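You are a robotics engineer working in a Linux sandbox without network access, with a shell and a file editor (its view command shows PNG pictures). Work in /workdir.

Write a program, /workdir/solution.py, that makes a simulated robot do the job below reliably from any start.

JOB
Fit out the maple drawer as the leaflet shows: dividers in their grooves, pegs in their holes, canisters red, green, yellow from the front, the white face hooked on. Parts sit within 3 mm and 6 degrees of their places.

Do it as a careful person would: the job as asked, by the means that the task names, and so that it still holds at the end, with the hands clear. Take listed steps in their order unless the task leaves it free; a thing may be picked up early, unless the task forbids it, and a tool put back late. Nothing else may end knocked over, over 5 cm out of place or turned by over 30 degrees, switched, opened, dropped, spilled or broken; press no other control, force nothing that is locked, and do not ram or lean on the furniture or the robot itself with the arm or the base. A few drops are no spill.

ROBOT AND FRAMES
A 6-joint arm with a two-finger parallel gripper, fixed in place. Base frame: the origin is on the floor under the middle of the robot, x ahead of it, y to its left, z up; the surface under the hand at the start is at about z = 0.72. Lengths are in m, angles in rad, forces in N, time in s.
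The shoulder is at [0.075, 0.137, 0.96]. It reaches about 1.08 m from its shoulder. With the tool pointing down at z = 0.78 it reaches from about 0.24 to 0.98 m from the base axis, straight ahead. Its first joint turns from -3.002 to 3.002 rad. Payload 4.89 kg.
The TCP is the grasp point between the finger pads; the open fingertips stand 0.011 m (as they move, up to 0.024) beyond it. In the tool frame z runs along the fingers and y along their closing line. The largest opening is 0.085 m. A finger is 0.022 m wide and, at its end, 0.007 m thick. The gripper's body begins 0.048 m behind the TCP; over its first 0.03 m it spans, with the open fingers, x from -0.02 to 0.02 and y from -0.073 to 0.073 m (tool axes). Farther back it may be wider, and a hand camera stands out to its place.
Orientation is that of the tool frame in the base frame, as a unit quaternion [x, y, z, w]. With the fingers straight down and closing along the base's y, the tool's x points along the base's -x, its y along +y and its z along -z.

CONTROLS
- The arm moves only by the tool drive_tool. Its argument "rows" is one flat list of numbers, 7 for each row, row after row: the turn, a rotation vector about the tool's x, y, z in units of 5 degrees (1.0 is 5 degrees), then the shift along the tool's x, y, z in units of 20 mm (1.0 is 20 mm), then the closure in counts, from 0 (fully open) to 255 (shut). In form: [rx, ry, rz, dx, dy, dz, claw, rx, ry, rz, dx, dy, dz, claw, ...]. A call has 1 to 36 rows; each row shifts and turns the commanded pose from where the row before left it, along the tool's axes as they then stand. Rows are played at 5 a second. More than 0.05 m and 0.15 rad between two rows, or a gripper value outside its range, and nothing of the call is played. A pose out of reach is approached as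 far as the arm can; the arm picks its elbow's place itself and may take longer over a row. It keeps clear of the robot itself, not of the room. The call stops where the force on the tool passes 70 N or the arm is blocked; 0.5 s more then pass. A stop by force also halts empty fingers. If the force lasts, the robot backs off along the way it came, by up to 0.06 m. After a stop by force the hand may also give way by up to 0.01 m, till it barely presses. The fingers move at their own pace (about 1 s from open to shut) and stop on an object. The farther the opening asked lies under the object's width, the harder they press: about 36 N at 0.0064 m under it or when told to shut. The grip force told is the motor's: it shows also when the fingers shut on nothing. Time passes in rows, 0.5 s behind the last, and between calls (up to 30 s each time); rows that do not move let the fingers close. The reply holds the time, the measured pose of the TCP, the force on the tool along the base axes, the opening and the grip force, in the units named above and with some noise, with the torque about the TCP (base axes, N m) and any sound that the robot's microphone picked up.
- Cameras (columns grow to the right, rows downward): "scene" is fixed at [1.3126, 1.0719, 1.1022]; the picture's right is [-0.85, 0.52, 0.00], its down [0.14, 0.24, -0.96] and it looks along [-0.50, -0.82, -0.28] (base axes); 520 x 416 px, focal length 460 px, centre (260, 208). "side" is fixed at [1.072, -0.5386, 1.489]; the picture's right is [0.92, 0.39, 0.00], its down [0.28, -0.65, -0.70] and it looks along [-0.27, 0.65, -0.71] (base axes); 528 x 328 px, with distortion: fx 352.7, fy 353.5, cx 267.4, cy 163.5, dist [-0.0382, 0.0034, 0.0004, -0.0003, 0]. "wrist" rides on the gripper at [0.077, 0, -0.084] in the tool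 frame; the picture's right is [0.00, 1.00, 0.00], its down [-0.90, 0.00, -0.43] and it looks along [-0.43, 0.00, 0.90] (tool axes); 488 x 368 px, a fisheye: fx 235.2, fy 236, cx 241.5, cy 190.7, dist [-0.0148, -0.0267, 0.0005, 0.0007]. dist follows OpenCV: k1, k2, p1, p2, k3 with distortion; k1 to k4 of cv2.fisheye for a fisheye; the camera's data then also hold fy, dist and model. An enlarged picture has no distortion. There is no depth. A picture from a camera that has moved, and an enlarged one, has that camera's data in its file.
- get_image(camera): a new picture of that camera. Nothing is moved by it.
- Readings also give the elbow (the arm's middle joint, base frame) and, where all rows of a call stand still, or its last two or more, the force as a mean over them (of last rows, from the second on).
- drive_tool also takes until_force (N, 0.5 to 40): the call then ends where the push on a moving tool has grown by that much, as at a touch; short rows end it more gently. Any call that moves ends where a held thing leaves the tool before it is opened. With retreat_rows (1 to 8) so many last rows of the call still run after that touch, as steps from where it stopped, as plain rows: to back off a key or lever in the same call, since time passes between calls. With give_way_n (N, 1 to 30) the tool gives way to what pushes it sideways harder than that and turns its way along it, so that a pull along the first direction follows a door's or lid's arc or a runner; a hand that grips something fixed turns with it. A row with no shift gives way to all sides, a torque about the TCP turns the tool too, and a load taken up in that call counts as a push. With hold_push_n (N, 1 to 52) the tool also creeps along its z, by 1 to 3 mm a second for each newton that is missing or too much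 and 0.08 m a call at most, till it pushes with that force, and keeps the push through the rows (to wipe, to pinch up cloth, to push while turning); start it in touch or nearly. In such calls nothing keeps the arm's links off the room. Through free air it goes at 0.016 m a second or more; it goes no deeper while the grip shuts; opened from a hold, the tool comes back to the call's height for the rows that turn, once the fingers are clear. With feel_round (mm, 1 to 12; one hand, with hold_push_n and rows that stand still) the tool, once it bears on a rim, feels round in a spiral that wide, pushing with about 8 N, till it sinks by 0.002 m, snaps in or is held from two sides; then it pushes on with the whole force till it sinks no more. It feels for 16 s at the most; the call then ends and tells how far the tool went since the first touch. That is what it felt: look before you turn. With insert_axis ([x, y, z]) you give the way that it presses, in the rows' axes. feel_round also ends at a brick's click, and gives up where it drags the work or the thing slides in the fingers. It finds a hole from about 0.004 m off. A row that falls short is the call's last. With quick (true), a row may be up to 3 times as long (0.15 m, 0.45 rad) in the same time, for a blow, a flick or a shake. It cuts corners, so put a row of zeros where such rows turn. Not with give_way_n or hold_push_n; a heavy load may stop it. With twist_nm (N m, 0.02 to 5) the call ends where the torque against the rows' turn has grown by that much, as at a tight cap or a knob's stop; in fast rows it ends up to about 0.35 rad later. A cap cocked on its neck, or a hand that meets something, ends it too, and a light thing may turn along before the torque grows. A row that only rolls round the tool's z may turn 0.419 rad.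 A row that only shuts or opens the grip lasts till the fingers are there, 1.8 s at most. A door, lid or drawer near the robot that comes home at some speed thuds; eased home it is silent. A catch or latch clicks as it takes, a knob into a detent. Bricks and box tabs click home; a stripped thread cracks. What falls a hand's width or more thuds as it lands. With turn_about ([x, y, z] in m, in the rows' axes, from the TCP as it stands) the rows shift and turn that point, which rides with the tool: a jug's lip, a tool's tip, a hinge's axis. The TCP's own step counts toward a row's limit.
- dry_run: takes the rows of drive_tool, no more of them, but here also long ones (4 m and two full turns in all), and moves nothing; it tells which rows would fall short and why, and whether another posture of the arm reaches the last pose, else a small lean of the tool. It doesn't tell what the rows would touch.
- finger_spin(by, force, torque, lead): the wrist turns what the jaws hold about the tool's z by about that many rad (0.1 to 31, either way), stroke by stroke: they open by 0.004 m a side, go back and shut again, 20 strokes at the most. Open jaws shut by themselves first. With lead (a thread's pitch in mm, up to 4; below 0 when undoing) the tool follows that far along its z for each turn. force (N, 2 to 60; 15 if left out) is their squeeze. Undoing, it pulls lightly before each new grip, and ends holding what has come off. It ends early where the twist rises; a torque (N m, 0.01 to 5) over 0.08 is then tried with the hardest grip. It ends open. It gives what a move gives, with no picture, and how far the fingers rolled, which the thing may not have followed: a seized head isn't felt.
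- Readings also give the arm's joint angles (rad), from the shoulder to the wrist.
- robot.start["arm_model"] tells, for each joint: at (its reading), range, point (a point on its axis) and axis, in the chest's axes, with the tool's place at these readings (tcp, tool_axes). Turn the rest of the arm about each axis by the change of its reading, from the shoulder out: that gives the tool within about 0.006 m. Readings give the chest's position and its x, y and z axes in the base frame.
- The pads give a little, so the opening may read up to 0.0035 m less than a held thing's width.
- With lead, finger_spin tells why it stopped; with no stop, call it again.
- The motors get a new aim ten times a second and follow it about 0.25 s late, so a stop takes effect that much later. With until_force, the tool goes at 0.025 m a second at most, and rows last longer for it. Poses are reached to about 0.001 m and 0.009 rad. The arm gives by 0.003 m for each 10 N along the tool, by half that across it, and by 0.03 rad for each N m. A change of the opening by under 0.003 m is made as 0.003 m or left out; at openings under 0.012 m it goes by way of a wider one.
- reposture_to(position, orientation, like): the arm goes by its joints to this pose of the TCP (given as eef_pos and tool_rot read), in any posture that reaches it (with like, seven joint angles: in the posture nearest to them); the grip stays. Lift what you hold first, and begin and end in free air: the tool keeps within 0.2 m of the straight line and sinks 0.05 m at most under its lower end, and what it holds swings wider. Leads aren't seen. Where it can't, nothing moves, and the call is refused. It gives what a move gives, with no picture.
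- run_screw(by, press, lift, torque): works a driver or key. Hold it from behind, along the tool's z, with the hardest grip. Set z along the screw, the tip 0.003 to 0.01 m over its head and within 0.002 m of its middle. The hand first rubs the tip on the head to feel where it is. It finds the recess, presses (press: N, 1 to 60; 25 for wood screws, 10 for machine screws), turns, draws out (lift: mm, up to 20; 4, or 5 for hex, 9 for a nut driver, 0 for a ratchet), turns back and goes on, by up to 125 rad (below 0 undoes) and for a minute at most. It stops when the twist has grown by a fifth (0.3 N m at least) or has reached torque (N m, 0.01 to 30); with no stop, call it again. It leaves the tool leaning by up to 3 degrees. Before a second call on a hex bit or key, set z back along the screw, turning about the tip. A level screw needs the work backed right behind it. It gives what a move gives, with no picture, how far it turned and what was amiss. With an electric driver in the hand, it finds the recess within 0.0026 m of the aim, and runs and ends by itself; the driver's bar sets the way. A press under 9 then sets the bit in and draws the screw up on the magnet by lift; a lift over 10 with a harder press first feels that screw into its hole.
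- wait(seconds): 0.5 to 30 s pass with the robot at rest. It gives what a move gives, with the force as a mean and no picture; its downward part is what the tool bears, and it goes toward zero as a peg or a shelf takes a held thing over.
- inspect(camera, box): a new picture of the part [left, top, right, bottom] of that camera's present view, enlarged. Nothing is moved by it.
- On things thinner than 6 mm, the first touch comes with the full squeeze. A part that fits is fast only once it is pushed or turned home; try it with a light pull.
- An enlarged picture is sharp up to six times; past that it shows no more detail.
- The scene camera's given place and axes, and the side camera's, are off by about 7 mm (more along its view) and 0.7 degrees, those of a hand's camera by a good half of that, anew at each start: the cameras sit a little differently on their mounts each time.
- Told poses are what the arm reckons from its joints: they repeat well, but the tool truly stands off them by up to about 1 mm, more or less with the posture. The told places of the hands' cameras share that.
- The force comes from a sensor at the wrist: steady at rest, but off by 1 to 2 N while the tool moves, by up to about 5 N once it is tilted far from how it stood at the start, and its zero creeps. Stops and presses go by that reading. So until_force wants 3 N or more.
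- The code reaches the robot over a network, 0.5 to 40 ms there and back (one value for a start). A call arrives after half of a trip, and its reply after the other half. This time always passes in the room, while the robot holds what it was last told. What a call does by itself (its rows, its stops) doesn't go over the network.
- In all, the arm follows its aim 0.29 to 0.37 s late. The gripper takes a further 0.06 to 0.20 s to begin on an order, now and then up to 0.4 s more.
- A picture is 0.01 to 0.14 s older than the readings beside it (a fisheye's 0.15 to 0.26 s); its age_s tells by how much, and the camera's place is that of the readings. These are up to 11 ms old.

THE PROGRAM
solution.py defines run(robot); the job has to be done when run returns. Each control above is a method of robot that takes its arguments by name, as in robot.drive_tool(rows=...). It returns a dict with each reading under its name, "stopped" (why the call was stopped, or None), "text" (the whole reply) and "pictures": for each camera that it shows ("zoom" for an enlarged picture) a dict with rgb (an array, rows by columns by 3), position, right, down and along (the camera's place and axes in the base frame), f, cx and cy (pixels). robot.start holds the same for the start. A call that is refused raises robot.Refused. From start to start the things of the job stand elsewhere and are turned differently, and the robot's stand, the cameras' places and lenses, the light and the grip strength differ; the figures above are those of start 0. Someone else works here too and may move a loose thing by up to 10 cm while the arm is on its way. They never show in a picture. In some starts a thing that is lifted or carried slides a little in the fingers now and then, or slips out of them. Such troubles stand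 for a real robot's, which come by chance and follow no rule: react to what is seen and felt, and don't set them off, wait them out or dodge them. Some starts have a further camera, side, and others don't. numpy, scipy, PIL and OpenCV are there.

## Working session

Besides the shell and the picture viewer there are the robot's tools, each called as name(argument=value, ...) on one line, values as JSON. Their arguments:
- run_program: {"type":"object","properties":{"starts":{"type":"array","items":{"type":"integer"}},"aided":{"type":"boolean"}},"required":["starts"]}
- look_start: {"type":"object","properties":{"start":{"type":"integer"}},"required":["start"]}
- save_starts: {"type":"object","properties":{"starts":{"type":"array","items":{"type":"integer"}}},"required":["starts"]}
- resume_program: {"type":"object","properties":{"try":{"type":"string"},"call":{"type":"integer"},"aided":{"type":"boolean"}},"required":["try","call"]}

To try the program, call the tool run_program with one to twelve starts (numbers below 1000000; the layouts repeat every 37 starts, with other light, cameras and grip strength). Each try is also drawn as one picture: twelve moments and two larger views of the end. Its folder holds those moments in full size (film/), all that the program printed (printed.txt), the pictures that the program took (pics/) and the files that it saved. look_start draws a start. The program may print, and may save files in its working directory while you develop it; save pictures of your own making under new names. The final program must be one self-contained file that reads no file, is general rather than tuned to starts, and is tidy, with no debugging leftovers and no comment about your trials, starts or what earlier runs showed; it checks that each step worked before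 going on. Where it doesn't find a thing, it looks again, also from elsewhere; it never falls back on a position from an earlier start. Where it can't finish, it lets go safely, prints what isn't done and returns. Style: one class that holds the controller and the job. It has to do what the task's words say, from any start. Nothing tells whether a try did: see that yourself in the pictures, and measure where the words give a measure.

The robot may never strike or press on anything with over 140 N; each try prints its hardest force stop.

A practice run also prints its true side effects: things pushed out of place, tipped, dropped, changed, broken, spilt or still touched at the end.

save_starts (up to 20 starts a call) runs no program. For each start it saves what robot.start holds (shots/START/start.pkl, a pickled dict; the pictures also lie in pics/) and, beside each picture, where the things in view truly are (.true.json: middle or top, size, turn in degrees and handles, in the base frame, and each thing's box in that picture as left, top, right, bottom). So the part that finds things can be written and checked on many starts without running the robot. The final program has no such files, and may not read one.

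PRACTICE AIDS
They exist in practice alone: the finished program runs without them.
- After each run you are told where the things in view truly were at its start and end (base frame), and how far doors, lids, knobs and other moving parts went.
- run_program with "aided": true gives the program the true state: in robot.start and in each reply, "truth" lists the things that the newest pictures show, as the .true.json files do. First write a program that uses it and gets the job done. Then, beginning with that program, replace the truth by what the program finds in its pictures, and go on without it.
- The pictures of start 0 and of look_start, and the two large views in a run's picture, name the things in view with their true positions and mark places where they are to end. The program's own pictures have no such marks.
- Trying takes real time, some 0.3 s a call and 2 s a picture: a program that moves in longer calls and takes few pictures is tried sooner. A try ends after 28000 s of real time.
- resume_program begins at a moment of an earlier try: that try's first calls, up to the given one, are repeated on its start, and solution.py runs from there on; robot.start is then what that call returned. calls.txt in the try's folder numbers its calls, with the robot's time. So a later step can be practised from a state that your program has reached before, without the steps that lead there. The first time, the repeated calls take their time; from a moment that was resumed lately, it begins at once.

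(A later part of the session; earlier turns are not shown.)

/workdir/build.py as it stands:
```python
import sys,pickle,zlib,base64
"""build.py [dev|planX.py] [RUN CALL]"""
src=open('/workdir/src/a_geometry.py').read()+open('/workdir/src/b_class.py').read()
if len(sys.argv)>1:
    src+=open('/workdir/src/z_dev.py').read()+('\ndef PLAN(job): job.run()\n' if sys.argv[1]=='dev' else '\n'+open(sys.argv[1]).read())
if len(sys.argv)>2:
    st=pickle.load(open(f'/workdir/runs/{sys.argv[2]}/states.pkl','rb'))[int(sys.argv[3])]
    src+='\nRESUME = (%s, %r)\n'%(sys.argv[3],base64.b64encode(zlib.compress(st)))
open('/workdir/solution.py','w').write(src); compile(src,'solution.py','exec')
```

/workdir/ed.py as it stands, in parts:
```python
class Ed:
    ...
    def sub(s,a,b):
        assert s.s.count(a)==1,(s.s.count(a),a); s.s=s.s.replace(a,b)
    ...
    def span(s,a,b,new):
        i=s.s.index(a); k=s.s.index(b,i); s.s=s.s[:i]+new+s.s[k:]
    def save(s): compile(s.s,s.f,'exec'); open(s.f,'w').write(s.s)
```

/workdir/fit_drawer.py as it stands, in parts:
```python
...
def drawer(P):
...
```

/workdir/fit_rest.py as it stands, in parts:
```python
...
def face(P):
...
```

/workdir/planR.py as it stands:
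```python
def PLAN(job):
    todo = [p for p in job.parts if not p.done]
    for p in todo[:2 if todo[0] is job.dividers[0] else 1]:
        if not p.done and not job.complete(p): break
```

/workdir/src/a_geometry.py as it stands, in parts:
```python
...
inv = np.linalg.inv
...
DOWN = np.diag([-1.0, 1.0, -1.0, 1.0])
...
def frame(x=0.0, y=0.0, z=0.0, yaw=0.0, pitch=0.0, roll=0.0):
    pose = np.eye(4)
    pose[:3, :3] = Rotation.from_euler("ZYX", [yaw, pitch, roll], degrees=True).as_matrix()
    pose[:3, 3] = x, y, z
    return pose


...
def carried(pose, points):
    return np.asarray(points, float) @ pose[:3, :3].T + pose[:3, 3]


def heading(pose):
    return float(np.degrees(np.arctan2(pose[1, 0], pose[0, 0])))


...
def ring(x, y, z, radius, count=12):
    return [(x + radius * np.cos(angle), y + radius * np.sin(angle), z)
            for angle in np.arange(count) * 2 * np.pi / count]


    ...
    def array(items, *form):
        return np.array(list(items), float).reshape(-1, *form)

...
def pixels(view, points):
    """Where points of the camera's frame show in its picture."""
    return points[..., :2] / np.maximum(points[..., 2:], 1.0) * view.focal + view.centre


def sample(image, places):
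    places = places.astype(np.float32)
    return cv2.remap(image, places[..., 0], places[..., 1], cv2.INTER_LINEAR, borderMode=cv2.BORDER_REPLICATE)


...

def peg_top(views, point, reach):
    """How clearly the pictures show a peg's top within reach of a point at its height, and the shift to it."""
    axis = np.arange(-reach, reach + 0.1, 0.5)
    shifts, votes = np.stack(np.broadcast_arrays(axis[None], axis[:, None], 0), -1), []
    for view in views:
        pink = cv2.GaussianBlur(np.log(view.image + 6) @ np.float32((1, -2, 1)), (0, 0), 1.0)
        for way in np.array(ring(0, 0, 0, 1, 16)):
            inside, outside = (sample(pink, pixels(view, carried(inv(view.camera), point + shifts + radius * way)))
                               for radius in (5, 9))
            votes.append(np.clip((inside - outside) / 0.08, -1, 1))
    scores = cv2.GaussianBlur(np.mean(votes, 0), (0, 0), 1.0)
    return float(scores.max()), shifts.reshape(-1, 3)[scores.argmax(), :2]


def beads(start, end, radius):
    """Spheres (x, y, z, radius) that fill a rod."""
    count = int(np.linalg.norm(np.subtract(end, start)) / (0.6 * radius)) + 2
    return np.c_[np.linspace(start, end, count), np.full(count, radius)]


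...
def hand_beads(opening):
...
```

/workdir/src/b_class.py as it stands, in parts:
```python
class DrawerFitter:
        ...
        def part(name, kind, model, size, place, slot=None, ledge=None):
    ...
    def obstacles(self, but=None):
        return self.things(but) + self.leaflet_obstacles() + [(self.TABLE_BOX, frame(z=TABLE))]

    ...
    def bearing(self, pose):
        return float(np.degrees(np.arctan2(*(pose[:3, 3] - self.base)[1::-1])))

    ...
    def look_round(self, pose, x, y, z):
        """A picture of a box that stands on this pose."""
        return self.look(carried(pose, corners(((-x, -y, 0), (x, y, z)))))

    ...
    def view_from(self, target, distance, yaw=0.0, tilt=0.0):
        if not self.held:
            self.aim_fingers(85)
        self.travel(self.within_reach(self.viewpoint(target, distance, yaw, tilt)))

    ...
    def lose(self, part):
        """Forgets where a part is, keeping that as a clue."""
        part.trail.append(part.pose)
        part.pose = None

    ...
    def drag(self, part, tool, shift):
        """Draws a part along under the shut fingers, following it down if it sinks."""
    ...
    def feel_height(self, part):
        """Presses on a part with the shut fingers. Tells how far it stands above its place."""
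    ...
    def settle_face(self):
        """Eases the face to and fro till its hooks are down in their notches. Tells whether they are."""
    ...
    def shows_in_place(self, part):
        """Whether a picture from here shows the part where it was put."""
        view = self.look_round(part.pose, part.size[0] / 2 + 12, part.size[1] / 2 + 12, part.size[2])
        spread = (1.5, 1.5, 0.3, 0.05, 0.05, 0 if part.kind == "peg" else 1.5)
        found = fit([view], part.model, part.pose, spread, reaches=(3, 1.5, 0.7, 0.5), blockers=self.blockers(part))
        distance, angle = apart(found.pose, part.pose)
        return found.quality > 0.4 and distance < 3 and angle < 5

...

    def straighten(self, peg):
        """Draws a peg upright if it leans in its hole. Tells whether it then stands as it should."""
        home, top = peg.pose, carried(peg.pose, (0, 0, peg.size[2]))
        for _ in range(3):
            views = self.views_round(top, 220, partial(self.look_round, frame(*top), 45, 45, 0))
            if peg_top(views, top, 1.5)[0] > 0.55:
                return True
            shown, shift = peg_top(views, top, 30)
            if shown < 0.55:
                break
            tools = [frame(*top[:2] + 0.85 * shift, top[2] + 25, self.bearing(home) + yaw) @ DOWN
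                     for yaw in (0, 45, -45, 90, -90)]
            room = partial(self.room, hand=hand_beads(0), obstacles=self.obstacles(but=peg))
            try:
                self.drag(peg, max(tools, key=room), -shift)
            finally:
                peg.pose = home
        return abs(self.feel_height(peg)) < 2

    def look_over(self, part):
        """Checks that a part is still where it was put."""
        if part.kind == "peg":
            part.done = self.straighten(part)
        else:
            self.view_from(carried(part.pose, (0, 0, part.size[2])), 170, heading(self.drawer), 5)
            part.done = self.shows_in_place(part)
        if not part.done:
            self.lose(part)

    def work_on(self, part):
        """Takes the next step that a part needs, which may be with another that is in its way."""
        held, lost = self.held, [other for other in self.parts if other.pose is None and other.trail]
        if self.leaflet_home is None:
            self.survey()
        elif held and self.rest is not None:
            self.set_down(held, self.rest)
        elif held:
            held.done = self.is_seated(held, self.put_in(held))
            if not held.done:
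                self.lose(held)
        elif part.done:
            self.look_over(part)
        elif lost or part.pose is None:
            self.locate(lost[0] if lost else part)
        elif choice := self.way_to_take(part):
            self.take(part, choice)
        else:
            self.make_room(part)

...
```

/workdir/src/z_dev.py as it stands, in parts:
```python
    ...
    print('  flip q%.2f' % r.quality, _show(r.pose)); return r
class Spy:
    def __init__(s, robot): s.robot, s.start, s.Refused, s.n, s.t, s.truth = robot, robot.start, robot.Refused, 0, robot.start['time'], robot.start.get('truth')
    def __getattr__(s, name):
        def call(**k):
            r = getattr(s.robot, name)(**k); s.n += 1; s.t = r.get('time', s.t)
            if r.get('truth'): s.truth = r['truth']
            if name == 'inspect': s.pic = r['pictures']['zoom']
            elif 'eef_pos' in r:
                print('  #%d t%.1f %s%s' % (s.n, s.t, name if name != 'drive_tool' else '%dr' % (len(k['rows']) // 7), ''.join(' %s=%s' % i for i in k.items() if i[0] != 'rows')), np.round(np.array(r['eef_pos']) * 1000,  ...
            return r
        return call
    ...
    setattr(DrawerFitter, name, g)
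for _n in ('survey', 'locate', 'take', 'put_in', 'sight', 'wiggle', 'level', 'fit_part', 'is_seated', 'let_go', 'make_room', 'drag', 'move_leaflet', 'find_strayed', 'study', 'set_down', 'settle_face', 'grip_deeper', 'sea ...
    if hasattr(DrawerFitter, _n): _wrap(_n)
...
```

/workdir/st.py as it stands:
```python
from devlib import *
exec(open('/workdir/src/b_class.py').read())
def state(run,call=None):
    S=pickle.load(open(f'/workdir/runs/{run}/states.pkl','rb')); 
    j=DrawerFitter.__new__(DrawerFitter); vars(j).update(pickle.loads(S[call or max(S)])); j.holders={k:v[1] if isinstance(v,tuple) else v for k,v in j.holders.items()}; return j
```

```bash
cd /workdir && export OMP_NUM_THREADS=1 OPENBLAS_NUM_THREADS=1 && python3 - <<'E'
from ed import Ed
e=Ed('src/a_geometry.py')
e.span('''def peg_top(views, point, reach):''','''def beads(start, end, radius):''','''def peg_top(view, point, reach):
    """How clearly a picture shows a peg's top within reach of a point at its height, and the shift to it."""
    axis = np.arange(-reach, reach + 0.1, 0.5)
    shifts, votes = np.stack(np.broadcast_arrays(axis[None], axis[:, None], 0), -1), []
    pink = cv2.GaussianBlur(np.log(view.image + 6) @ np.float32((1, -2, 1)), (0, 0), 1.0)
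    for way in np.array(ring(0, 0, 0, 1, 16)):
        inside, outside = (sample(pink, pixels(view, carried(inv(view.camera), point + shifts + radius * way)))
                           for radius in (5, 9))
        votes.append(np.clip((inside - outside) / 0.08, -1, 1))
    scores = cv2.GaussianBlur(np.mean(votes, 0), (0, 0), 1.0)
    return float(scores.max()), shifts.reshape(-1, 3)[scores.argmax(), :2]


''')
e.save()
e=Ed('src/b_class.py')
e.span('''    def straighten(self, peg):''','''    def work_on(self, part):''','''    def straighten(self, peg):
        """Draws a peg upright if it leans in its hole. Tells whether it then stands as it should."""
        home, top = peg.pose, carried(peg.pose, (0, 0, peg.size[2]))
        for _ in range(4):
            self.view_from(top, 170, heading(self.drawer), 5)
            view = self.look_round(frame(*top), 42, 42, 0)
            if peg_top(view, top, 1.5)[0] > 0.7:
                return True
            shown, shift = peg_top(view, top, 28)
            if shown < 0.6:
                break
            tools = [frame(*top[:2] + 0.85 * shift, top[2] + 25, self.bearing(home) + yaw) @ DOWN
                     for yaw in (0, 45, -45, 90, -90)]
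            room = partial(self.room, hand=hand_beads(0), obstacles=self.obstacles(but=peg))
            try:
                self.drag(peg, max(tools, key=room), -shift)
            finally:
                peg.pose = home
        return abs(self.feel_height(peg)) < 2

    def look_over(self, part):
        """Checks that a part is still where it was put."""
        if part.kind == "peg":
            part.done = self.straighten(part)
        else:
            self.view_from(carried(part.pose, (0, 0, part.size[2])), 170, heading(self.drawer), 5)
            part.done = self.shows_in_place(part)
        if not part.done:
            self.lose(part)

''')
e.save()
e=Ed('src/z_dev.py')
e.sub("'check_place', 'look_over')","'check_place', 'look_over', 'straighten')")
e.sub("class Spy:","""_pt = peg_top
def peg_top(view, point, reach):
    r = _pt(view, point, reach); print('  peg_top', view.n, reach, r); return r
class Spy:""")
e.save()
E
python3 build.py planR.py 034_start53 584; grep -n STATE runs/034_start53/dev.txt | tail
```

```text
692:STATE 385
714:STATE 391
764:STATE 425
786:STATE 431
834:STATE 465
852:STATE 472
939:STATE 527
957:STATE 534
1021:STATE 577
1039:STATE 584
```

resume_program(try="034_start53", call=584, aided=true)

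```text
start 53: the program ran to its end; ended at 1125 s after 61 calls; force stops 0; side effects: none; picture: runs/036_start53/film.png
truly, at the start (base frame, m): long notched divider middle [0.875, -0.071, 0.748], turned 107.0 degrees; long plain divider middle [0.863, -0.033, 0.748], turned 107.0 degrees; long plain divider middle [0.886, -0.109, 0.748], turned 107.0 degrees; short notched divider middle [0.91, -0.186, 0.748], turned 107.0 degrees; short notched divider middle [0.898, -0.148, 0.748], turned 107.0 degrees; walnut cup peg middle [0.676, -0.229, 0.759], turned 68.0 degrees; walnut cup peg middle [0.632, -0.211, 0.759], turned 68.0 degrees; walnut cup peg middle [0.697, -0.178, 0.759], turned 68.0 degrees; walnut cup peg middle [0.652, -0.16, 0.759], turned 68.0 degrees; walnut cup peg middle [0.717, -0.127, 0.759], turned 68.0 degrees; walnut cup peg middle [0.673, -0.109, 0.759], turned 68.0 degrees; red canister middle [0.812, 0.569, 0.754], turned 76.0 degrees; green canister middle [0.628, 0.585, 0.754], turned 106.0 degrees; yellow canister middle [0.941, 0.588, 0.754], turned 85.0 degrees; white drawer face middle [0.769, 0.483, 0.771], turned -180.0 degrees; peg block middle [0.675, -0.169, 0.728], turned 68.0 degrees
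truly, at the end (base frame, m): long notched divider middle [0.816, 0.088, 0.75], turned 90.0 degrees; long plain divider middle [0.817, 0.153, 0.75], turned 90.0 degrees; long plain divider middle [0.816, 0.217, 0.75], turned 90.0 degrees; short notched divider middle [0.85, 0.088, 0.75], turned 0.0 degrees; short notched divider middle [0.782, 0.088, 0.75], turned 0.0 degrees; walnut cup peg middle [0.753, 0.303, 0.763], turned 56.0 degrees; walnut cup peg middle [0.816, 0.249, 0.763], turned 91.0 degrees; walnut cup peg middle [0.754, 0.248, 0.763], turned 79.0 degrees; walnut cup peg middle [0.816, 0.303, 0.763], turned 94.0 degrees; walnut cup peg middle [0.877, 0.303, 0.763], turned 176.0 degrees; walnut cup peg middle [0.878, 0.249, 0.763], turned 81.0 degrees; red canister middle [0.882, 0.187, 0.762], turned 90.0 degrees; green canister middle [0.818, 0.186, 0.762], turned 90.0 degrees; yellow canister middle [0.941, 0.588, 0.754], turned 85.0 degrees; white drawer face middle [0.769, 0.483, 0.771], turned -180.0 degrees; maple drawer box middle [0.816, 0.18, 0.759], turned 90.0 degrees

END t1125 real 134 done xxxxxxxxxxxxx--
```

```bash
cd /workdir && grep -v "^  #\|    fit\|scan" runs/036_start53/dev.txt | cut -c1-170 | head -70
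```

```text
STATE 584
> fit_part green canister t1034
> locate green canister t1034
STATE 584
> find_strayed green canister t1034
  hunt [587, 589, 591, 593] [0.51, 0.49, 0.43, 0.24] (752.24 274.26 758.15|-171.42 -34.44 0.21) 4s
> study green canister t1047
  hunt [595, 597, 599, 601] [0.46, 0.46, 0.15, 0.15] (752.92 274.64 757.23|-171.51 -32.53 0.03) 4s
  flip q0.81 (752.92 274.65 757.23|-171.51 -32.53 0.03)
  CHECK green canister True rel [-45.  98.  65.] tilt 33 | green canister err [-0.  -0.6  1.9] tilt 33
> take green canister t1064
> check_place green canister t1072
  = 0.5304133034648215 q0.82 (0.30 -0.44 -0.03|-0.03 -0.01 0.02)
  took cost 18 open 72 slant 23 grip (-2.08 0.00 70.50|0.00 -10.00 0.00) rest False
> put_in green canister t1079
> sight green canister t1081
  grasp (-1.67 0.53 70.70|-0.01 -10.09 0.00) drawer (816.91 179.70 720.44|0.17 0.00 0.01) None held (816.05 184.79 811.70|0.28 0.14 -0.01)
  TRUTH green canister [0.816, 0.186, 0.845] 90.0 0 [0.81, 0.879]
> let_go green canister t1090
> is_seated green canister t1092
> shows_in_place green canister t1092
  = True q0.82 (0.53 0.62 0.79|0.24 0.00 0.02)
STATE 617
> fit_part peg 1 t1092
> look_over peg 1 t1092
> straighten peg 1 t1092
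  peg_top 619 1.5 (0.9807962775230408, array([-0.5, -1.5]))
STATE 619
> fit_part peg 2 t1094
> look_over peg 2 t1094
> straighten peg 2 t1094
  peg_top 621 1.5 (0.9651125073432922, array([-0.5, -1.5]))
STATE 621
> fit_part peg 3 t1096
> look_over peg 3 t1096
> straighten peg 3 t1096
  peg_top 623 1.5 (0.9905191659927368, array([-0.5,  0.5]))
STATE 623
> fit_part peg 4 t1097
> look_over peg 4 t1097
> straighten peg 4 t1097
  peg_top 625 1.5 (0.9715092182159424, array([-1.5, -1.5]))
STATE 625
> fit_part peg 5 t1099
> look_over peg 5 t1099
> straighten peg 5 t1099
  peg_top 627 1.5 (0.017543217167258263, array([-0.5,  1. ]))
  peg_top 627 28 (0.9341007471084595, array([  0.5, -16.5]))
> drag peg 5 t1100
  dragged (755.14 234.48 820.46|-160.32 0.00 180.00) [-0. 16.]
  peg_top 634 1.5 (0.9662926197052002, array([ 0.5, -0.5]))
STATE 634
> fit_part peg 6 t1111
> look_over peg 6 t1111
> straighten peg 6 t1111
  peg_top 636 1.5 (-0.08264181762933731, array([ 1.5, -1.5]))
  peg_top 636 28 (0.9072156548500061, array([-8.5, 17.5]))
> drag peg 6 t1112
  dragged (747.33 317.38 820.46|158.54 0.00 180.00) [  8. -18.]
  peg_top 643 1.5 (0.999910295009613, array([-1.5, -1.5]))
STATE 643
> fit_part red canister t1123
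> look_over red canister t1123
> shows_in_place red canister t1125
  = True q0.88 (-0.74 1.97 1.30|0.09 -0.01 0.00)
```

```bash
cd /workdir && cp -r src src_v11 && grep -n "STATE\|^> [a-z_]* white" runs/034_start57/dev.txt | tail -40; grep -v "    fit\|scan" runs/034_start57/dev.txt | awk '/STATE 752/{f=1} f' | cut -c1-150 | sed -n 1,110p
```

```text
998:STATE 580
1054:STATE 604
1185:STATE 686
1187:STATE 686
1267:STATE 723
1268:> fit_part white face t1318
1269:> take white face t1318
1271:> check_place white face t1321
1283:> locate white face t1327
1284:STATE 729
1285:> find_strayed white face t1327
1292:> study white face t1340
1300:> take white face t1361
1302:> check_place white face t1369
1314:> locate white face t1375
1315:STATE 752
1316:> find_strayed white face t1375
1323:> study white face t1389
1331:> take white face t1409
1333:> check_place white face t1417
1345:> put_in white face t1424
1346:> level white face t1424
1354:> sight white face t1436
1361:> sight white face t1438
1370:> let_go white face t1443
1373:> is_seated white face t1445
1405:> locate white face t1511
1406:STATE 821
1407:> find_strayed white face t1511
1414:> study white face t1526
1422:STATE 838
1423:> make_room white face t1545
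1425:STATE 838
1426:> make_room white face t1545
1428:STATE 838
1429:> make_room white face t1545
1431:STATE 838
1432:> make_room white face t1545
1434:STATE 838
1435:> make_room white face t1545
STATE 752
> find_strayed white face t1375
  #753 t1376.9 4r [741.4 479.  889.9] F [0.69, 1.39, 0.42] T [-0.22, 0.16, -0.02] w31.6 
  #754 t1380.5 15r [748.7 440.1 955.9] F [-0.02, 1.97, 1.36] T [-0.29, 0.01, -0.01] w84.8 
  #756 t1383.8 13r [769.2 483.  957.4] F [0.02, 1.1, 0.57] T [-0.16, 0.04, 0.01] w84.8 
  #758 t1385.5 5r [707.2 461.9 955.5] F [0.98, 2.5, 1.09] T [-0.42, 0.16, -0.08] w84.8 
  #760 t1388.8 13r [716.8 507.9 955.5] F [1.26, 0.69, 0.71] T [-0.06, 0.15, -0.04] w84.8 
  hunt [755, 757, 759, 761] [0.03, 0.03, 0.01, 0.01] (741.45 478.50 719.83|6.33 -0.21 -0.24) 7s
> study white face t1389
  #762 t1400.7 23r [748.8 437.5 975.9] F [0.14, 2.0, 0.83] T [-0.28, 0.01, 0.01] w84.8 
  #764 t1404.0 13r [768.9 483.  977.9] F [0.04, 0.52, 0.94] T [-0.11, 0.04, 0.0] w84.8 
  #766 t1405.7 5r [703.9 461.3 975.9] F [0.73, 2.42, 1.45] T [-0.4, 0.15, -0.08] w84.8 
  #768 t1409.0 13r [714.1 510.4 975.2] F [1.35, 0.75, 0.39] T [-0.14, 0.2, -0.07] w84.8 
  hunt [763, 765, 767, 769] [0.22, 0.16, 0.16, 0.16] (741.37 478.78 720.19|6.34 -0.14 -0.14) 6s
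  flip q0.97 (741.37 478.78 720.19|6.34 -0.14 -0.14)
  CHECK white face True rel [-73. 299.  44.] tilt 0 | white drawer face err [-1.8 -4.1  0.2] tilt 0
> take white face t1409
  #770 t1417.3 10r [741.4 478.8 856.4] F [0.76, 0.96, 1.07] T [-0.09, 0.08, 0.0] w40.0 
> check_place white face t1417
  = 0.4607461214395886 q0.97 (0.04 0.01 0.12|-0.00 -0.01 0.01)
  #772 t1418.8 2r [741.7 478.8 841.4] F [0.9, 1.2, 1.8] T [-0.18, 0.13, 0.02] w40.0 
  #773 t1420.8 7r until_force=5 [742.1 479.3 810.7] F [0.5, 1.2, 1.2] T [-0.17, 0.07, 0.02] w40.0 
  #774 t1422.3 1r [742.1 479.3 810.5] F [0.47, 0.99, 1.24] T [-0.12, -0.09, -0.02] w18.0 
  #775 t1423.7 4r [741.7 479.1 845. ] F [0.42, 1.16, -3.65] T [-0.16, 0.11, 0.0] w18.0 
  took cost 3 open 40 slant 0 grip (0.00 0.00 90.00|0.00 0.00 0.00) rest False
> put_in white face t1424
> level white face t1424
  #776 t1428.0 17r [848.4 179.5 916.3] F [0.36, 1.49, -3.2] T [-0.3, 0.05, 0.01] w18.0 
  #778 t1429.2 3r until_force=4 [848.9 179.6 904.1] F [0.6, 1.8, -2.6] T [-0.27, 0.09, 0.02] w18.0 
  #779 t1432.7 14r hold_push_n=13 [849.  179.4 888.5] F [0.21, 0.73, 4.57] T [-0.18, 0.31, 0.01] w18.0 
  #780 t1433.9 3r [849.1 179.6 901.8] F [1.03, 1.25, -3.82] T [-0.24, 0.24, 0.0] w18.0 
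  grasp (0.74 0.72 90.17|0.00 0.00 0.00) drawer (814.13 179.97 720.85|0.07 0.03 -0.03) True held (848.51 180.47 811.63|-90.08 0.08 0.08)
  #781 t1436.0 7r [941.1 179.3 903.7] F [1.51, 1.65, -3.41] T [-0.27, 0.12, 0.0] w18.0 
> sight white face t1436
  grasp (0.65 0.70 90.17|-0.04 -0.00 0.00) drawer (813.72 180.21 720.85|0.00 0.03 -0.03) None held (942.68 178.88 813.93|-90.07 -0.14 2.11)
  TRUTH white drawer face [0.947, 0.178, 0.859] 90.0 2 [0.812, 0.905]
  #784 t1437.8 5r [942.2 179.2 845.4] F [0.8, 1.89, -3.5] T [-0.24, 0.05, -0.01] w18.0 
> sight white face t1438
  grasp (1.31 0.71 90.17|-0.09 -0.00 0.00) drawer (813.41 180.37 720.85|-0.08 0.03 -0.03) None held (944.17 179.47 755.52|-89.99 -0.13 2.14)
  TRUTH white drawer face [0.948, 0.178, 0.8] 90.0 2 [0.754, 0.847]
  #787 t1439.8 6r [934.  178.8 841.9] F [2.1, 1.85, -3.23] T [-0.14, 0.17, -0.16] w18.0 
  #788 t1441.4 5r [934.6 178.6 830.2] F [2.09, 1.37, -2.7] T [-0.15, 0.18, -0.09] w18.0 
  #789 t1442.7 3r until_force=14 [934.9 178.6 824.9] F [1.36, 1.3, -2.28] T [-0.22, 0.16, -0.07] w18.0 
> let_go white face t1443
  #790 t1443.7 1r [935.  178.6 825.1] F [1.02, 1.1, -0.11] T [-0.14, 0.09, -0.01] w27.6 
  #791 t1445.2 4r [933.3 179.4 858.7] F [0.8, 1.75, 0.44] T [-0.24, 0.09, -0.01] w27.6 
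> is_seated white face t1445
> settle_face t1445
  #792 t1446.4 3r [933.2 180.4 860.9] F [1.11, 1.3, -0.05] T [-0.17, 0.18, -0.01] w0.0 
  #793 t1449.8 14r hold_push_n=8 [933.7 180.6 841.9] F [0.84, 1.63, 3.68] T [-0.3, 0.24, -0.01] w0.0 
  #794 t1451.1 3r [932.9 180.  860.6] F [0.81, 1.17, 1.27] T [-0.15, 0.13, -0.02] w0.0 
  #795 t1452.5 1r [932.9 180.  860.6] F [0.96, 1.01, 1.1] T [-0.17, 0.13, -0.02] w32.0 
  #796 t1454.5 7r [933.7 180.4 824.8] F [0.96, 0.58, 0.58] T [-0.06, 0.18, 0.0] w32.0 
  #797 t1456.2 1r [934.7 180.4 825.6] F [2.34, 0.77, 1.16] T [-0.1, 0.01, -0.04] w18.0 
  #798 t1460.8 20r [934.9 180.3 825.2] F [0.09, 0.89, 12.75] T [-0.08, 0.37, -0.08] w18.0 
  #799 t1462.9 1r [935.  180.3 825.2] F [0.53, 0.52, 1.13] T [-0.05, 0.03, 0.0] w31.6 
  #800 t1464.3 4r [933.4 179.3 861. ] F [0.65, 1.12, 0.7] T [-0.15, 0.1, -0.02] w32.0 
  #801 t1465.6 3r [932.8 180.5 861.1] F [1.18, 0.7, 0.18] T [-0.09, 0.19, -0.02] w0.0 
  #802 t1469.0 14r hold_push_n=8 [934.4 180.  841.9] F [0.05, 1.01, 4.35] T [-0.2, 0.21, 0.0] w0.0 
  #803 t1470.3 3r [933.8 180.1 860. ] F [0.55, 1.59, 1.1] T [-0.23, 0.08, -0.02] w0.0 
  #804 t1471.7 1r [933.8 180.1 860. ] F [0.65, 1.57, 1.05] T [-0.25, 0.06, -0.03] w32.0 
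  #805 t1473.8 7r [934.7 180.3 823.9] F [0.99, 1.04, 0.77] T [-0.18, 0.11, 0.0] w32.0 
  #806 t1475.0 1r [934.9 180.3 824.3] F [1.73, 1.25, 1.16] T [-0.13, 0.24, -0.06] w18.0 
  #807 t1480.6 25r [935.  178.9 824.2] F [1.71, 0.05, 11.95] T [-0.21, 0.39, -0.11] w18.0 
  #808 t1482.9 1r [935.  178.9 824.2] F [1.67, 1.12, 0.66] T [-0.11, 0.23, 0.0] w31.6 
  #809 t1484.3 4r [933.7 179.9 860.1] F [1.06, 1.55, 0.18] T [-0.19, 0.17, -0.02] w32.0 
  #810 t1486.2 3r [933.7 179.9 860.1] F [1.31, 1.75, -0.18] T [-0.24, 0.19, -0.01] w0.0 
  #811 t1489.6 14r hold_push_n=8 [934.6 180.6 841.9] F [0.46, 1.55, 4.65] T [-0.27, 0.23, -0.01] w0.0 
  #812 t1490.9 3r [933.6 179.8 860.9] F [0.34, 1.24, 0.6] T [-0.15, 0.09, -0.03] w0.0 
  #813 t1492.3 1r [933.5 179.8 860.9] F [0.39, 1.29, 0.38] T [-0.22, 0.06, -0.02] w32.0 
  #814 t1494.3 7r [934.5 180.3 824.5] F [1.01, 1.56, 0.65] T [-0.2, 0.11, 0.01] w32.0 
  #815 t1495.6 1r [934.8 180.3 825. ] F [2.03, 1.54, 0.96] T [-0.17, 0.19, -0.03] w18.0 
  #816 t1501.8 28r [934.9 178.6 824.2] F [0.38, -2.98, 13.38] T [-0.17, 0.46, -0.04] w18.0 
  #817 t1503.9 1r [934.9 178.6 824.2] F [1.15, 1.52, 0.87] T [-0.23, 0.08, 0.01] w31.6 
  #818 t1505.3 4r [933.3 180.7 861.3] F [0.93, 1.23, 1.11] T [-0.19, 0.15, -0.03] w32.0 
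  #819 t1506.6 3r [933.3 180.7 861.2] F [1.29, 1.19, 0.97] T [-0.14, 0.2, -0.01] w0.0 
  #820 t1510.0 14r hold_push_n=8 [934.6 180.9 841.7] F [0.54, 1.16, 4.87] T [-0.21, 0.12, 0.01] w0.0 
  #821 t1511.2 3r [933.6 180.4 861.6] F [1.05, 1.01, 0.81] T [-0.14, 0.14, -0.03] w0.0 
> locate white face t1511
STATE 821
> find_strayed white face t1511
  #822 t1512.5 3r [933.1 180.3 890.2] F [0.97, 1.87, 0.32] T [-0.23, 0.15, -0.01] w0.0 
  #823 t1518.2 25r [926.9 142.7 955.5] F [0.04, 2.62, 0.98] T [-0.38, -0.03, -0.05] w84.8 
  #825 t1521.5 13r [941.  169.1 959.1] F [0.37, 0.74, 1.09] T [-0.14, 0.09, 0.01] w84.8 
  #827 t1523.0 4r [896.3 179.  955.5] F [1.51, 1.79, 0.74] T [-0.15, 0.26, -0.04] w84.8 
  #829 t1526.1 12r [923.9 217.4 955.7] F [1.31, 0.27, 0.39] T [-0.07, 0.2, -0.05] w84.8 
  hunt [824, 826, 828, 830] [0.15, 0.13, 0.13, 0.13] (934.61 175.69 819.53|-90.12 -0.32 179.50) 6s
> study white face t1526
  #831 t1537.5 22r [924.8 135.9 985.1] F [0.33, 2.18, 1.11] T [-0.27, 0.1, -0.01] w84.8 
  #833 t1540.6 12r [916.9 159.6 988.5] F [1.11, 1.37, 1.08] T [-0.26, 0.11, -0.03] w84.8 
  #835 t1542.0 4r [892.5 173.9 985.9] F [2.04, 1.84, 0.77] T [-0.23, 0.27, -0.06] w84.8 
  #837 t1545.3 13r [901.9 210.9 983.9] F [1.24, 0.22, 0.28] T [0.03, 0.12, -0.02] w84.8 
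  hunt [832, 834, 836, 838] [0.36, 0.36, 0.35, 0.35] (936.11 157.41 734.10|-89.04 2.07 -101.95) 4s
  flip q0.67 (936.57 156.92 729.46|90.90 -1.65 100.20)
  CHECK white face True rel [167. -22.   1.] tilt 100 | white drawer face err [ 40.8 -16.1 -52.5] tilt 0
STATE 838
> make_room white face t1545
white face: there is no way to grip the white face
STATE 838
> make_room white face t1545
white face: there is no way to grip the white face
STATE 838
> make_room white face t1545
white face: there is no way to grip the white face
STATE 838
> make_room white face t1545
white face: there is no way to grip the white face
STATE 838
> make_room white face t1545
white face: there is no way to grip the white face
```

```bash
cd /workdir && cat > planF.py <<'E'
def PLAN(job):
    job.face.pose = job.drawer @ job.face.place
    job.face.done = job.settle_face()
E
python3 build.py planF.py 034_start57 821
```

```text
(no output)
```

resume_program(try="034_start57", call=821, aided=true)

```text
start 57: the program ran to its end; ended at 1579 s after 31 calls; force stops 0; side effects: none; picture: runs/037_start57/film.png
truly, at the start (base frame, m): long notched divider middle [0.893, -0.133, 0.748], turned 87.0 degrees; long plain divider middle [0.895, -0.094, 0.748], turned 87.0 degrees; long plain divider middle [0.891, -0.173, 0.748], turned 87.0 degrees; short notched divider middle [0.888, -0.253, 0.748], turned 87.0 degrees; short notched divider middle [0.889, -0.213, 0.748], turned 87.0 degrees; walnut cup peg middle [0.738, -0.139, 0.759], turned 109.0 degrees; walnut cup peg middle [0.693, -0.155, 0.759], turned 109.0 degrees; walnut cup peg middle [0.721, -0.087, 0.759], turned 109.0 degrees; walnut cup peg middle [0.675, -0.103, 0.759], turned 109.0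 degrees; walnut cup peg middle [0.703, -0.035, 0.759], turned 109.0 degrees; walnut cup peg middle [0.657, -0.051, 0.759], turned 109.0 degrees; red canister middle [0.815, 0.565, 0.754], turned 90.0 degrees; green canister middle [0.69, 0.557, 0.754], turned 40.0 degrees; yellow canister middle [0.913, 0.568, 0.754], turned 109.0 degrees; white drawer face middle [0.82, 0.411, 0.771], turned -174.0 degrees; peg block middle [0.698, -0.095, 0.728], turned 109.0 degrees
truly, at the end (base frame, m): long notched divider middle [0.812, 0.082, 0.75], turned 89.0 degrees; long plain divider middle [0.814, 0.148, 0.75], turned 89.0 degrees; long plain divider middle [0.814, 0.211, 0.75], turned 89.0 degrees; short notched divider middle [0.845, 0.081, 0.75], turned 179.0 degrees; short notched divider middle [0.778, 0.082, 0.75], turned 179.0 degrees; walnut cup peg middle [0.754, 0.298, 0.763], turned 119.0 degrees; walnut cup peg middle [0.815, 0.243, 0.763], turned 118.0 degrees; walnut cup peg middle [0.752, 0.244, 0.763], turned 118.0 degrees; walnut cup peg middle [0.878, 0.296, 0.763], turned 82.0 degrees; walnut cup peg middle [0.815, 0.296, 0.763], turned 137.0 degrees; walnut cup peg middle [0.876, 0.242, 0.763], turned 119.0 degrees; red canister middle [0.879, 0.179, 0.762], turned 90.0 degrees; green canister middle [0.814, 0.179, 0.762], turned 89.0 degrees; yellow canister middle [0.749, 0.181, 0.762], turned 89.0 degrees; white drawer face middle [0.939, 0.173, 0.768], turned 89.0 degrees; maple drawer box middle [0.813, 0.174, 0.759], turned 89.0 degrees

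END t1579 real 116 done xxxxxxxxxxxxxxx
```

```bash
cd /workdir; grep -v "    fit\|scan" runs/037_start57/dev.txt | cut -c1-150; grep -n "" runs/034_start57/dev.txt | sed -n 1,3p; python3 - <<'E'
import sys; sys.path.insert(0,'/workdir')
from st import *
j=state('034_start57',821); print(j.drawer[:3,3], heading(j.drawer))
E
```

```text
> settle_face t1511
  #822 t1512.5 3r [933.4 180.  861.3] F [1.14, 2.07, 0.01] T [-0.32, 0.11, -0.01] w0.0 
  #823 t1515.9 14r hold_push_n=8 [934.2 180.7 841.8] F [0.08, 1.73, 4.05] T [-0.28, 0.13, 0.01] w0.0 
  #824 t1517.2 3r [933.3 180.1 860.1] F [0.83, 1.67, 0.33] T [-0.22, 0.08, -0.01] w0.0 
  #825 t1518.6 1r [933.3 180.3 861.1] F [1.0, 1.65, 0.24] T [-0.18, 0.1, 0.0] w32.0 
  #826 t1520.7 7r [933.9 180.6 826.1] F [1.24, 1.14, 1.39] T [-0.12, 0.11, 0.0] w32.0 
  #827 t1521.9 1r [934.7 180.4 826.6] F [3.02, 1.55, 1.74] T [-0.21, 0.16, -0.09] w18.0 
  #828 t1526.9 22r until_force=18 [935.  179.  826.4] F [2.79, -0.9, 8.06] T [-0.06, 0.31, -0.03] w18.0 
  #829 t1529.0 1r [935.  179.  826.4] F [1.66, 0.99, 1.0] T [-0.13, 0.21, 0.02] w31.6 
  #830 t1530.2 3r [933.7 180.4 861.1] F [0.57, 1.14, 0.96] T [-0.16, 0.14, -0.03] w31.6 
  #831 t1531.5 3r [933.7 180.5 861.1] F [0.81, 1.44, 0.63] T [-0.23, 0.1, -0.03] w0.0 
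  #832 t1534.9 14r hold_push_n=8 [933.6 180.  841.9] F [0.13, 1.08, 4.36] T [-0.15, 0.21, 0.0] w0.0 
  #833 t1536.2 3r [933.6 180.3 859.8] F [1.16, 1.53, 0.43] T [-0.24, 0.19, -0.02] w0.0 
  #834 t1537.6 1r [933.6 180.3 859.8] F [1.59, 1.58, 0.26] T [-0.24, 0.27, -0.04] w32.0 
  #835 t1539.6 7r [934.4 180.6 825.3] F [1.35, 1.03, 1.34] T [-0.11, 0.18, 0.01] w32.0 
  #836 t1540.9 1r [934.6 180.6 825.7] F [2.45, 1.0, 1.62] T [-0.12, 0.28, -0.03] w18.0 
  #837 t1547.3 29r until_force=18 [934.9 183.  825.2] F [2.42, 5.99, 8.44] T [-0.21, 0.38, -0.06] w18.0 
  #838 t1549.2 1r [934.9 183.  825.1] F [2.04, 1.05, 1.39] T [-0.15, 0.24, 0.0] w31.6 
  #839 t1550.4 3r [933.6 180.3 860. ] F [1.22, 1.0, 1.18] T [-0.11, 0.16, -0.01] w31.6 
  #840 t1551.7 3r [933.6 180.  861.1] F [0.55, 1.66, 0.16] T [-0.27, 0.04, -0.02] w0.0 
  #841 t1555.1 14r hold_push_n=8 [934.4 180.  841.7] F [0.15, 1.5, 4.71] T [-0.27, 0.16, 0.02] w0.0 
  #842 t1556.4 3r [932.8 180.5 860.9] F [0.63, 0.84, 0.53] T [-0.14, 0.15, -0.01] w0.0 
  #843 t1557.8 1r [932.9 180.5 860.9] F [0.87, 0.9, 0.31] T [-0.11, 0.14, -0.01] w32.0 
  #844 t1559.8 7r [934.5 180.5 826.6] F [0.76, 1.52, 0.72] T [-0.28, 0.1, 0.0] w32.0 
  #845 t1561.1 1r [934.8 180.4 827.2] F [1.85, 1.82, 1.64] T [-0.19, 0.13, -0.05] w18.0 
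  #846 t1568.9 36r until_force=18 [934.4 177.9 821.9] F [0.0, -2.9, 0.1] T [-0.18, 0.18, -0.31] w18.0 
  #847 t1569.8 1r until_force=18 [934.4 177.9 821.9] F [0.32, -3.07, 0.31] T [-0.15, 0.18, -0.31] w18.0 
  #848 t1571.4 1r [934.5 177.8 821.9] F [1.05, 1.14, 0.06] T [-0.12, 0.11, 0.0] w31.6 
  #849 t1572.7 3r [933.7 179.8 861.4] F [0.79, 1.06, 0.61] T [-0.09, 0.16, 0.0] w31.6 
  #850 t1574.5 3r [933.7 179.8 861.4] F [1.1, 0.68, 0.01] T [-0.11, 0.13, -0.01] w0.0 
  #851 t1577.9 14r hold_push_n=8 [934.5 179.8 835.8] F [1.01, 1.16, 2.97] T [-0.22, 0.16, -0.02] w0.0 
  #852 t1579.2 3r [933.1 180.6 860.9] F [0.57, 1.03, 0.26] T [-0.09, 0.1, -0.01] w0.0 
1:> survey t0
2:  #1 t1.7 5r [ 526.4 -206.4 1180.1] F [0.9, 0.2, -1.0] T [-0.04, 0.1, 0.0] w85.2 
3:  #2 t4.7 12r [ 639.8  150.5 1260.1] F [-0.04, 0.44, 0.58] T [0.03, 0.03, -0.01] w85.2 
[813.41 180.37 720.85] -0.08180297338725417
```

```bash
cd /workdir && export OMP_NUM_THREADS=1 OPENBLAS_NUM_THREADS=1 && grep -n "STATE" runs/034_start60/dev.txt | tail -12 | tr '\n' ' '; grep "CHECK" runs/034_start60/dev.txt | tail -2; python3 build.py planR.py 034_start60 283
```

```text
497:STATE 259 515:STATE 266 531:STATE 283 534:STATE 283 537:STATE 283 540:STATE 283 543:STATE 283 546:STATE 283 550:STATE 283 586:STATE 300 622:STATE 317 640:STATE 324   CHECK red canister True rel [ -6. 395.  26.] tilt 91 | red canister err [-0.3 -0.3 -0.1] tilt 90
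  CHECK red canister None rel [-302.  355.   32.] tilt 90 | red canister err [1.7 0.3 0. ] tilt 90
```

resume_program(try="034_start60", call=283, aided=true)

```text
start 60: the program ran to its end; ended at 1164 s after 381 calls; force stops 1, the hardest at 88 N; side effects: td box on the floor; td long0 on the floor; td long1 on the floor; td long2 on the floor; td cross0 on the floor; td cross1 on the floor; picture: runs/038_start60/film.png
truly, at the start (base frame, m): long notched divider middle [0.881, -0.199, 0.748], turned 91.0 degrees; long plain divider middle [0.88, -0.159, 0.748], turned 91.0 degrees; long plain divider middle [0.882, -0.239, 0.748], turned 91.0 degrees; short notched divider middle [0.884, -0.319, 0.748], turned 91.0 degrees; short notched divider middle [0.883, -0.279, 0.748], turned 91.0 degrees; walnut cup peg middle [0.734, -0.28, 0.759], turned 94.0 degrees; walnut cup peg middle [0.686, -0.283, 0.759], turned 94.0 degrees; walnut cup peg middle [0.73, -0.226, 0.759], turned 94.0 degrees; walnut cup peg middle [0.683, -0.229, 0.759], turned 94.0 degrees; walnut cup peg middle [0.727, -0.171, 0.759], turned 94.0 degrees; walnut cup peg middle [0.679, -0.174, 0.759], turned 94.0 degrees; red canister middle [0.804, 0.486, 0.754], turned 130.0 degrees; green canister middle [0.704, 0.492, 0.754], turned 98.0 degrees; yellow canister middle [0.911, 0.473, 0.754], turned 69.0 degrees; white drawer face middle [0.776, 0.343, 0.771], turned -168.0 degrees; leaflet middle [0.502, 0.018, 0.853], turned 97.0 degrees
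truly, at the end (base frame, m): long notched divider middle [1.427, -0.262, 0.012], turned 43.0 degrees; long plain divider middle [1.415, -0.214, 0.017], turned 92.0 degrees; long plain divider middle [1.313, -0.038, 0.01], turned -4.0 degrees; short notched divider middle [1.266, -0.035, 0.004], turned 173.0 degrees; short notched divider middle [1.413, -0.224, 0.004], turned 160.0 degrees; walnut cup peg middle [0.75, -0.288, 0.759], turned 79.0 degrees; walnut cup peg middle [1.097, 1.155, 0.008], turned -79.0 degrees; walnut cup peg middle [0.663, 0.181, 0.755], turned 25.0 degrees; walnut cup peg middle [0.81, 1.011, 0.008], turned -62.0 degrees; walnut cup peg middle [0.743, 0.057, 0.753], turned 114.0 degrees; walnut cup peg middle [1.743, 0.146, 0.008], turned -86.0 degrees; red canister middle [1.045, 0.812, 0.026], turned 3.0 degrees; green canister middle [0.719, 0.656, 0.026], turned -175.0 degrees; yellow canister middle [1.026, 0.511, 0.754], turned 18.0 degrees; white drawer face middle [0.979, 0.477, 0.771], turned 108.0 degrees; leaflet middle [0.871, 0.387, 0.853], turned 108.0 degrees
peg 4: the peg 4 slipped out of the fingers
peg 4: the drawer was not found
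peg 4: the drawer was not found
peg 4: the drawer was not found
peg 4: the drawer was not found
peg 4: the peg 4 slipped out of the fingers

END t1164 real 1046 done xxxxxxxx-------
```

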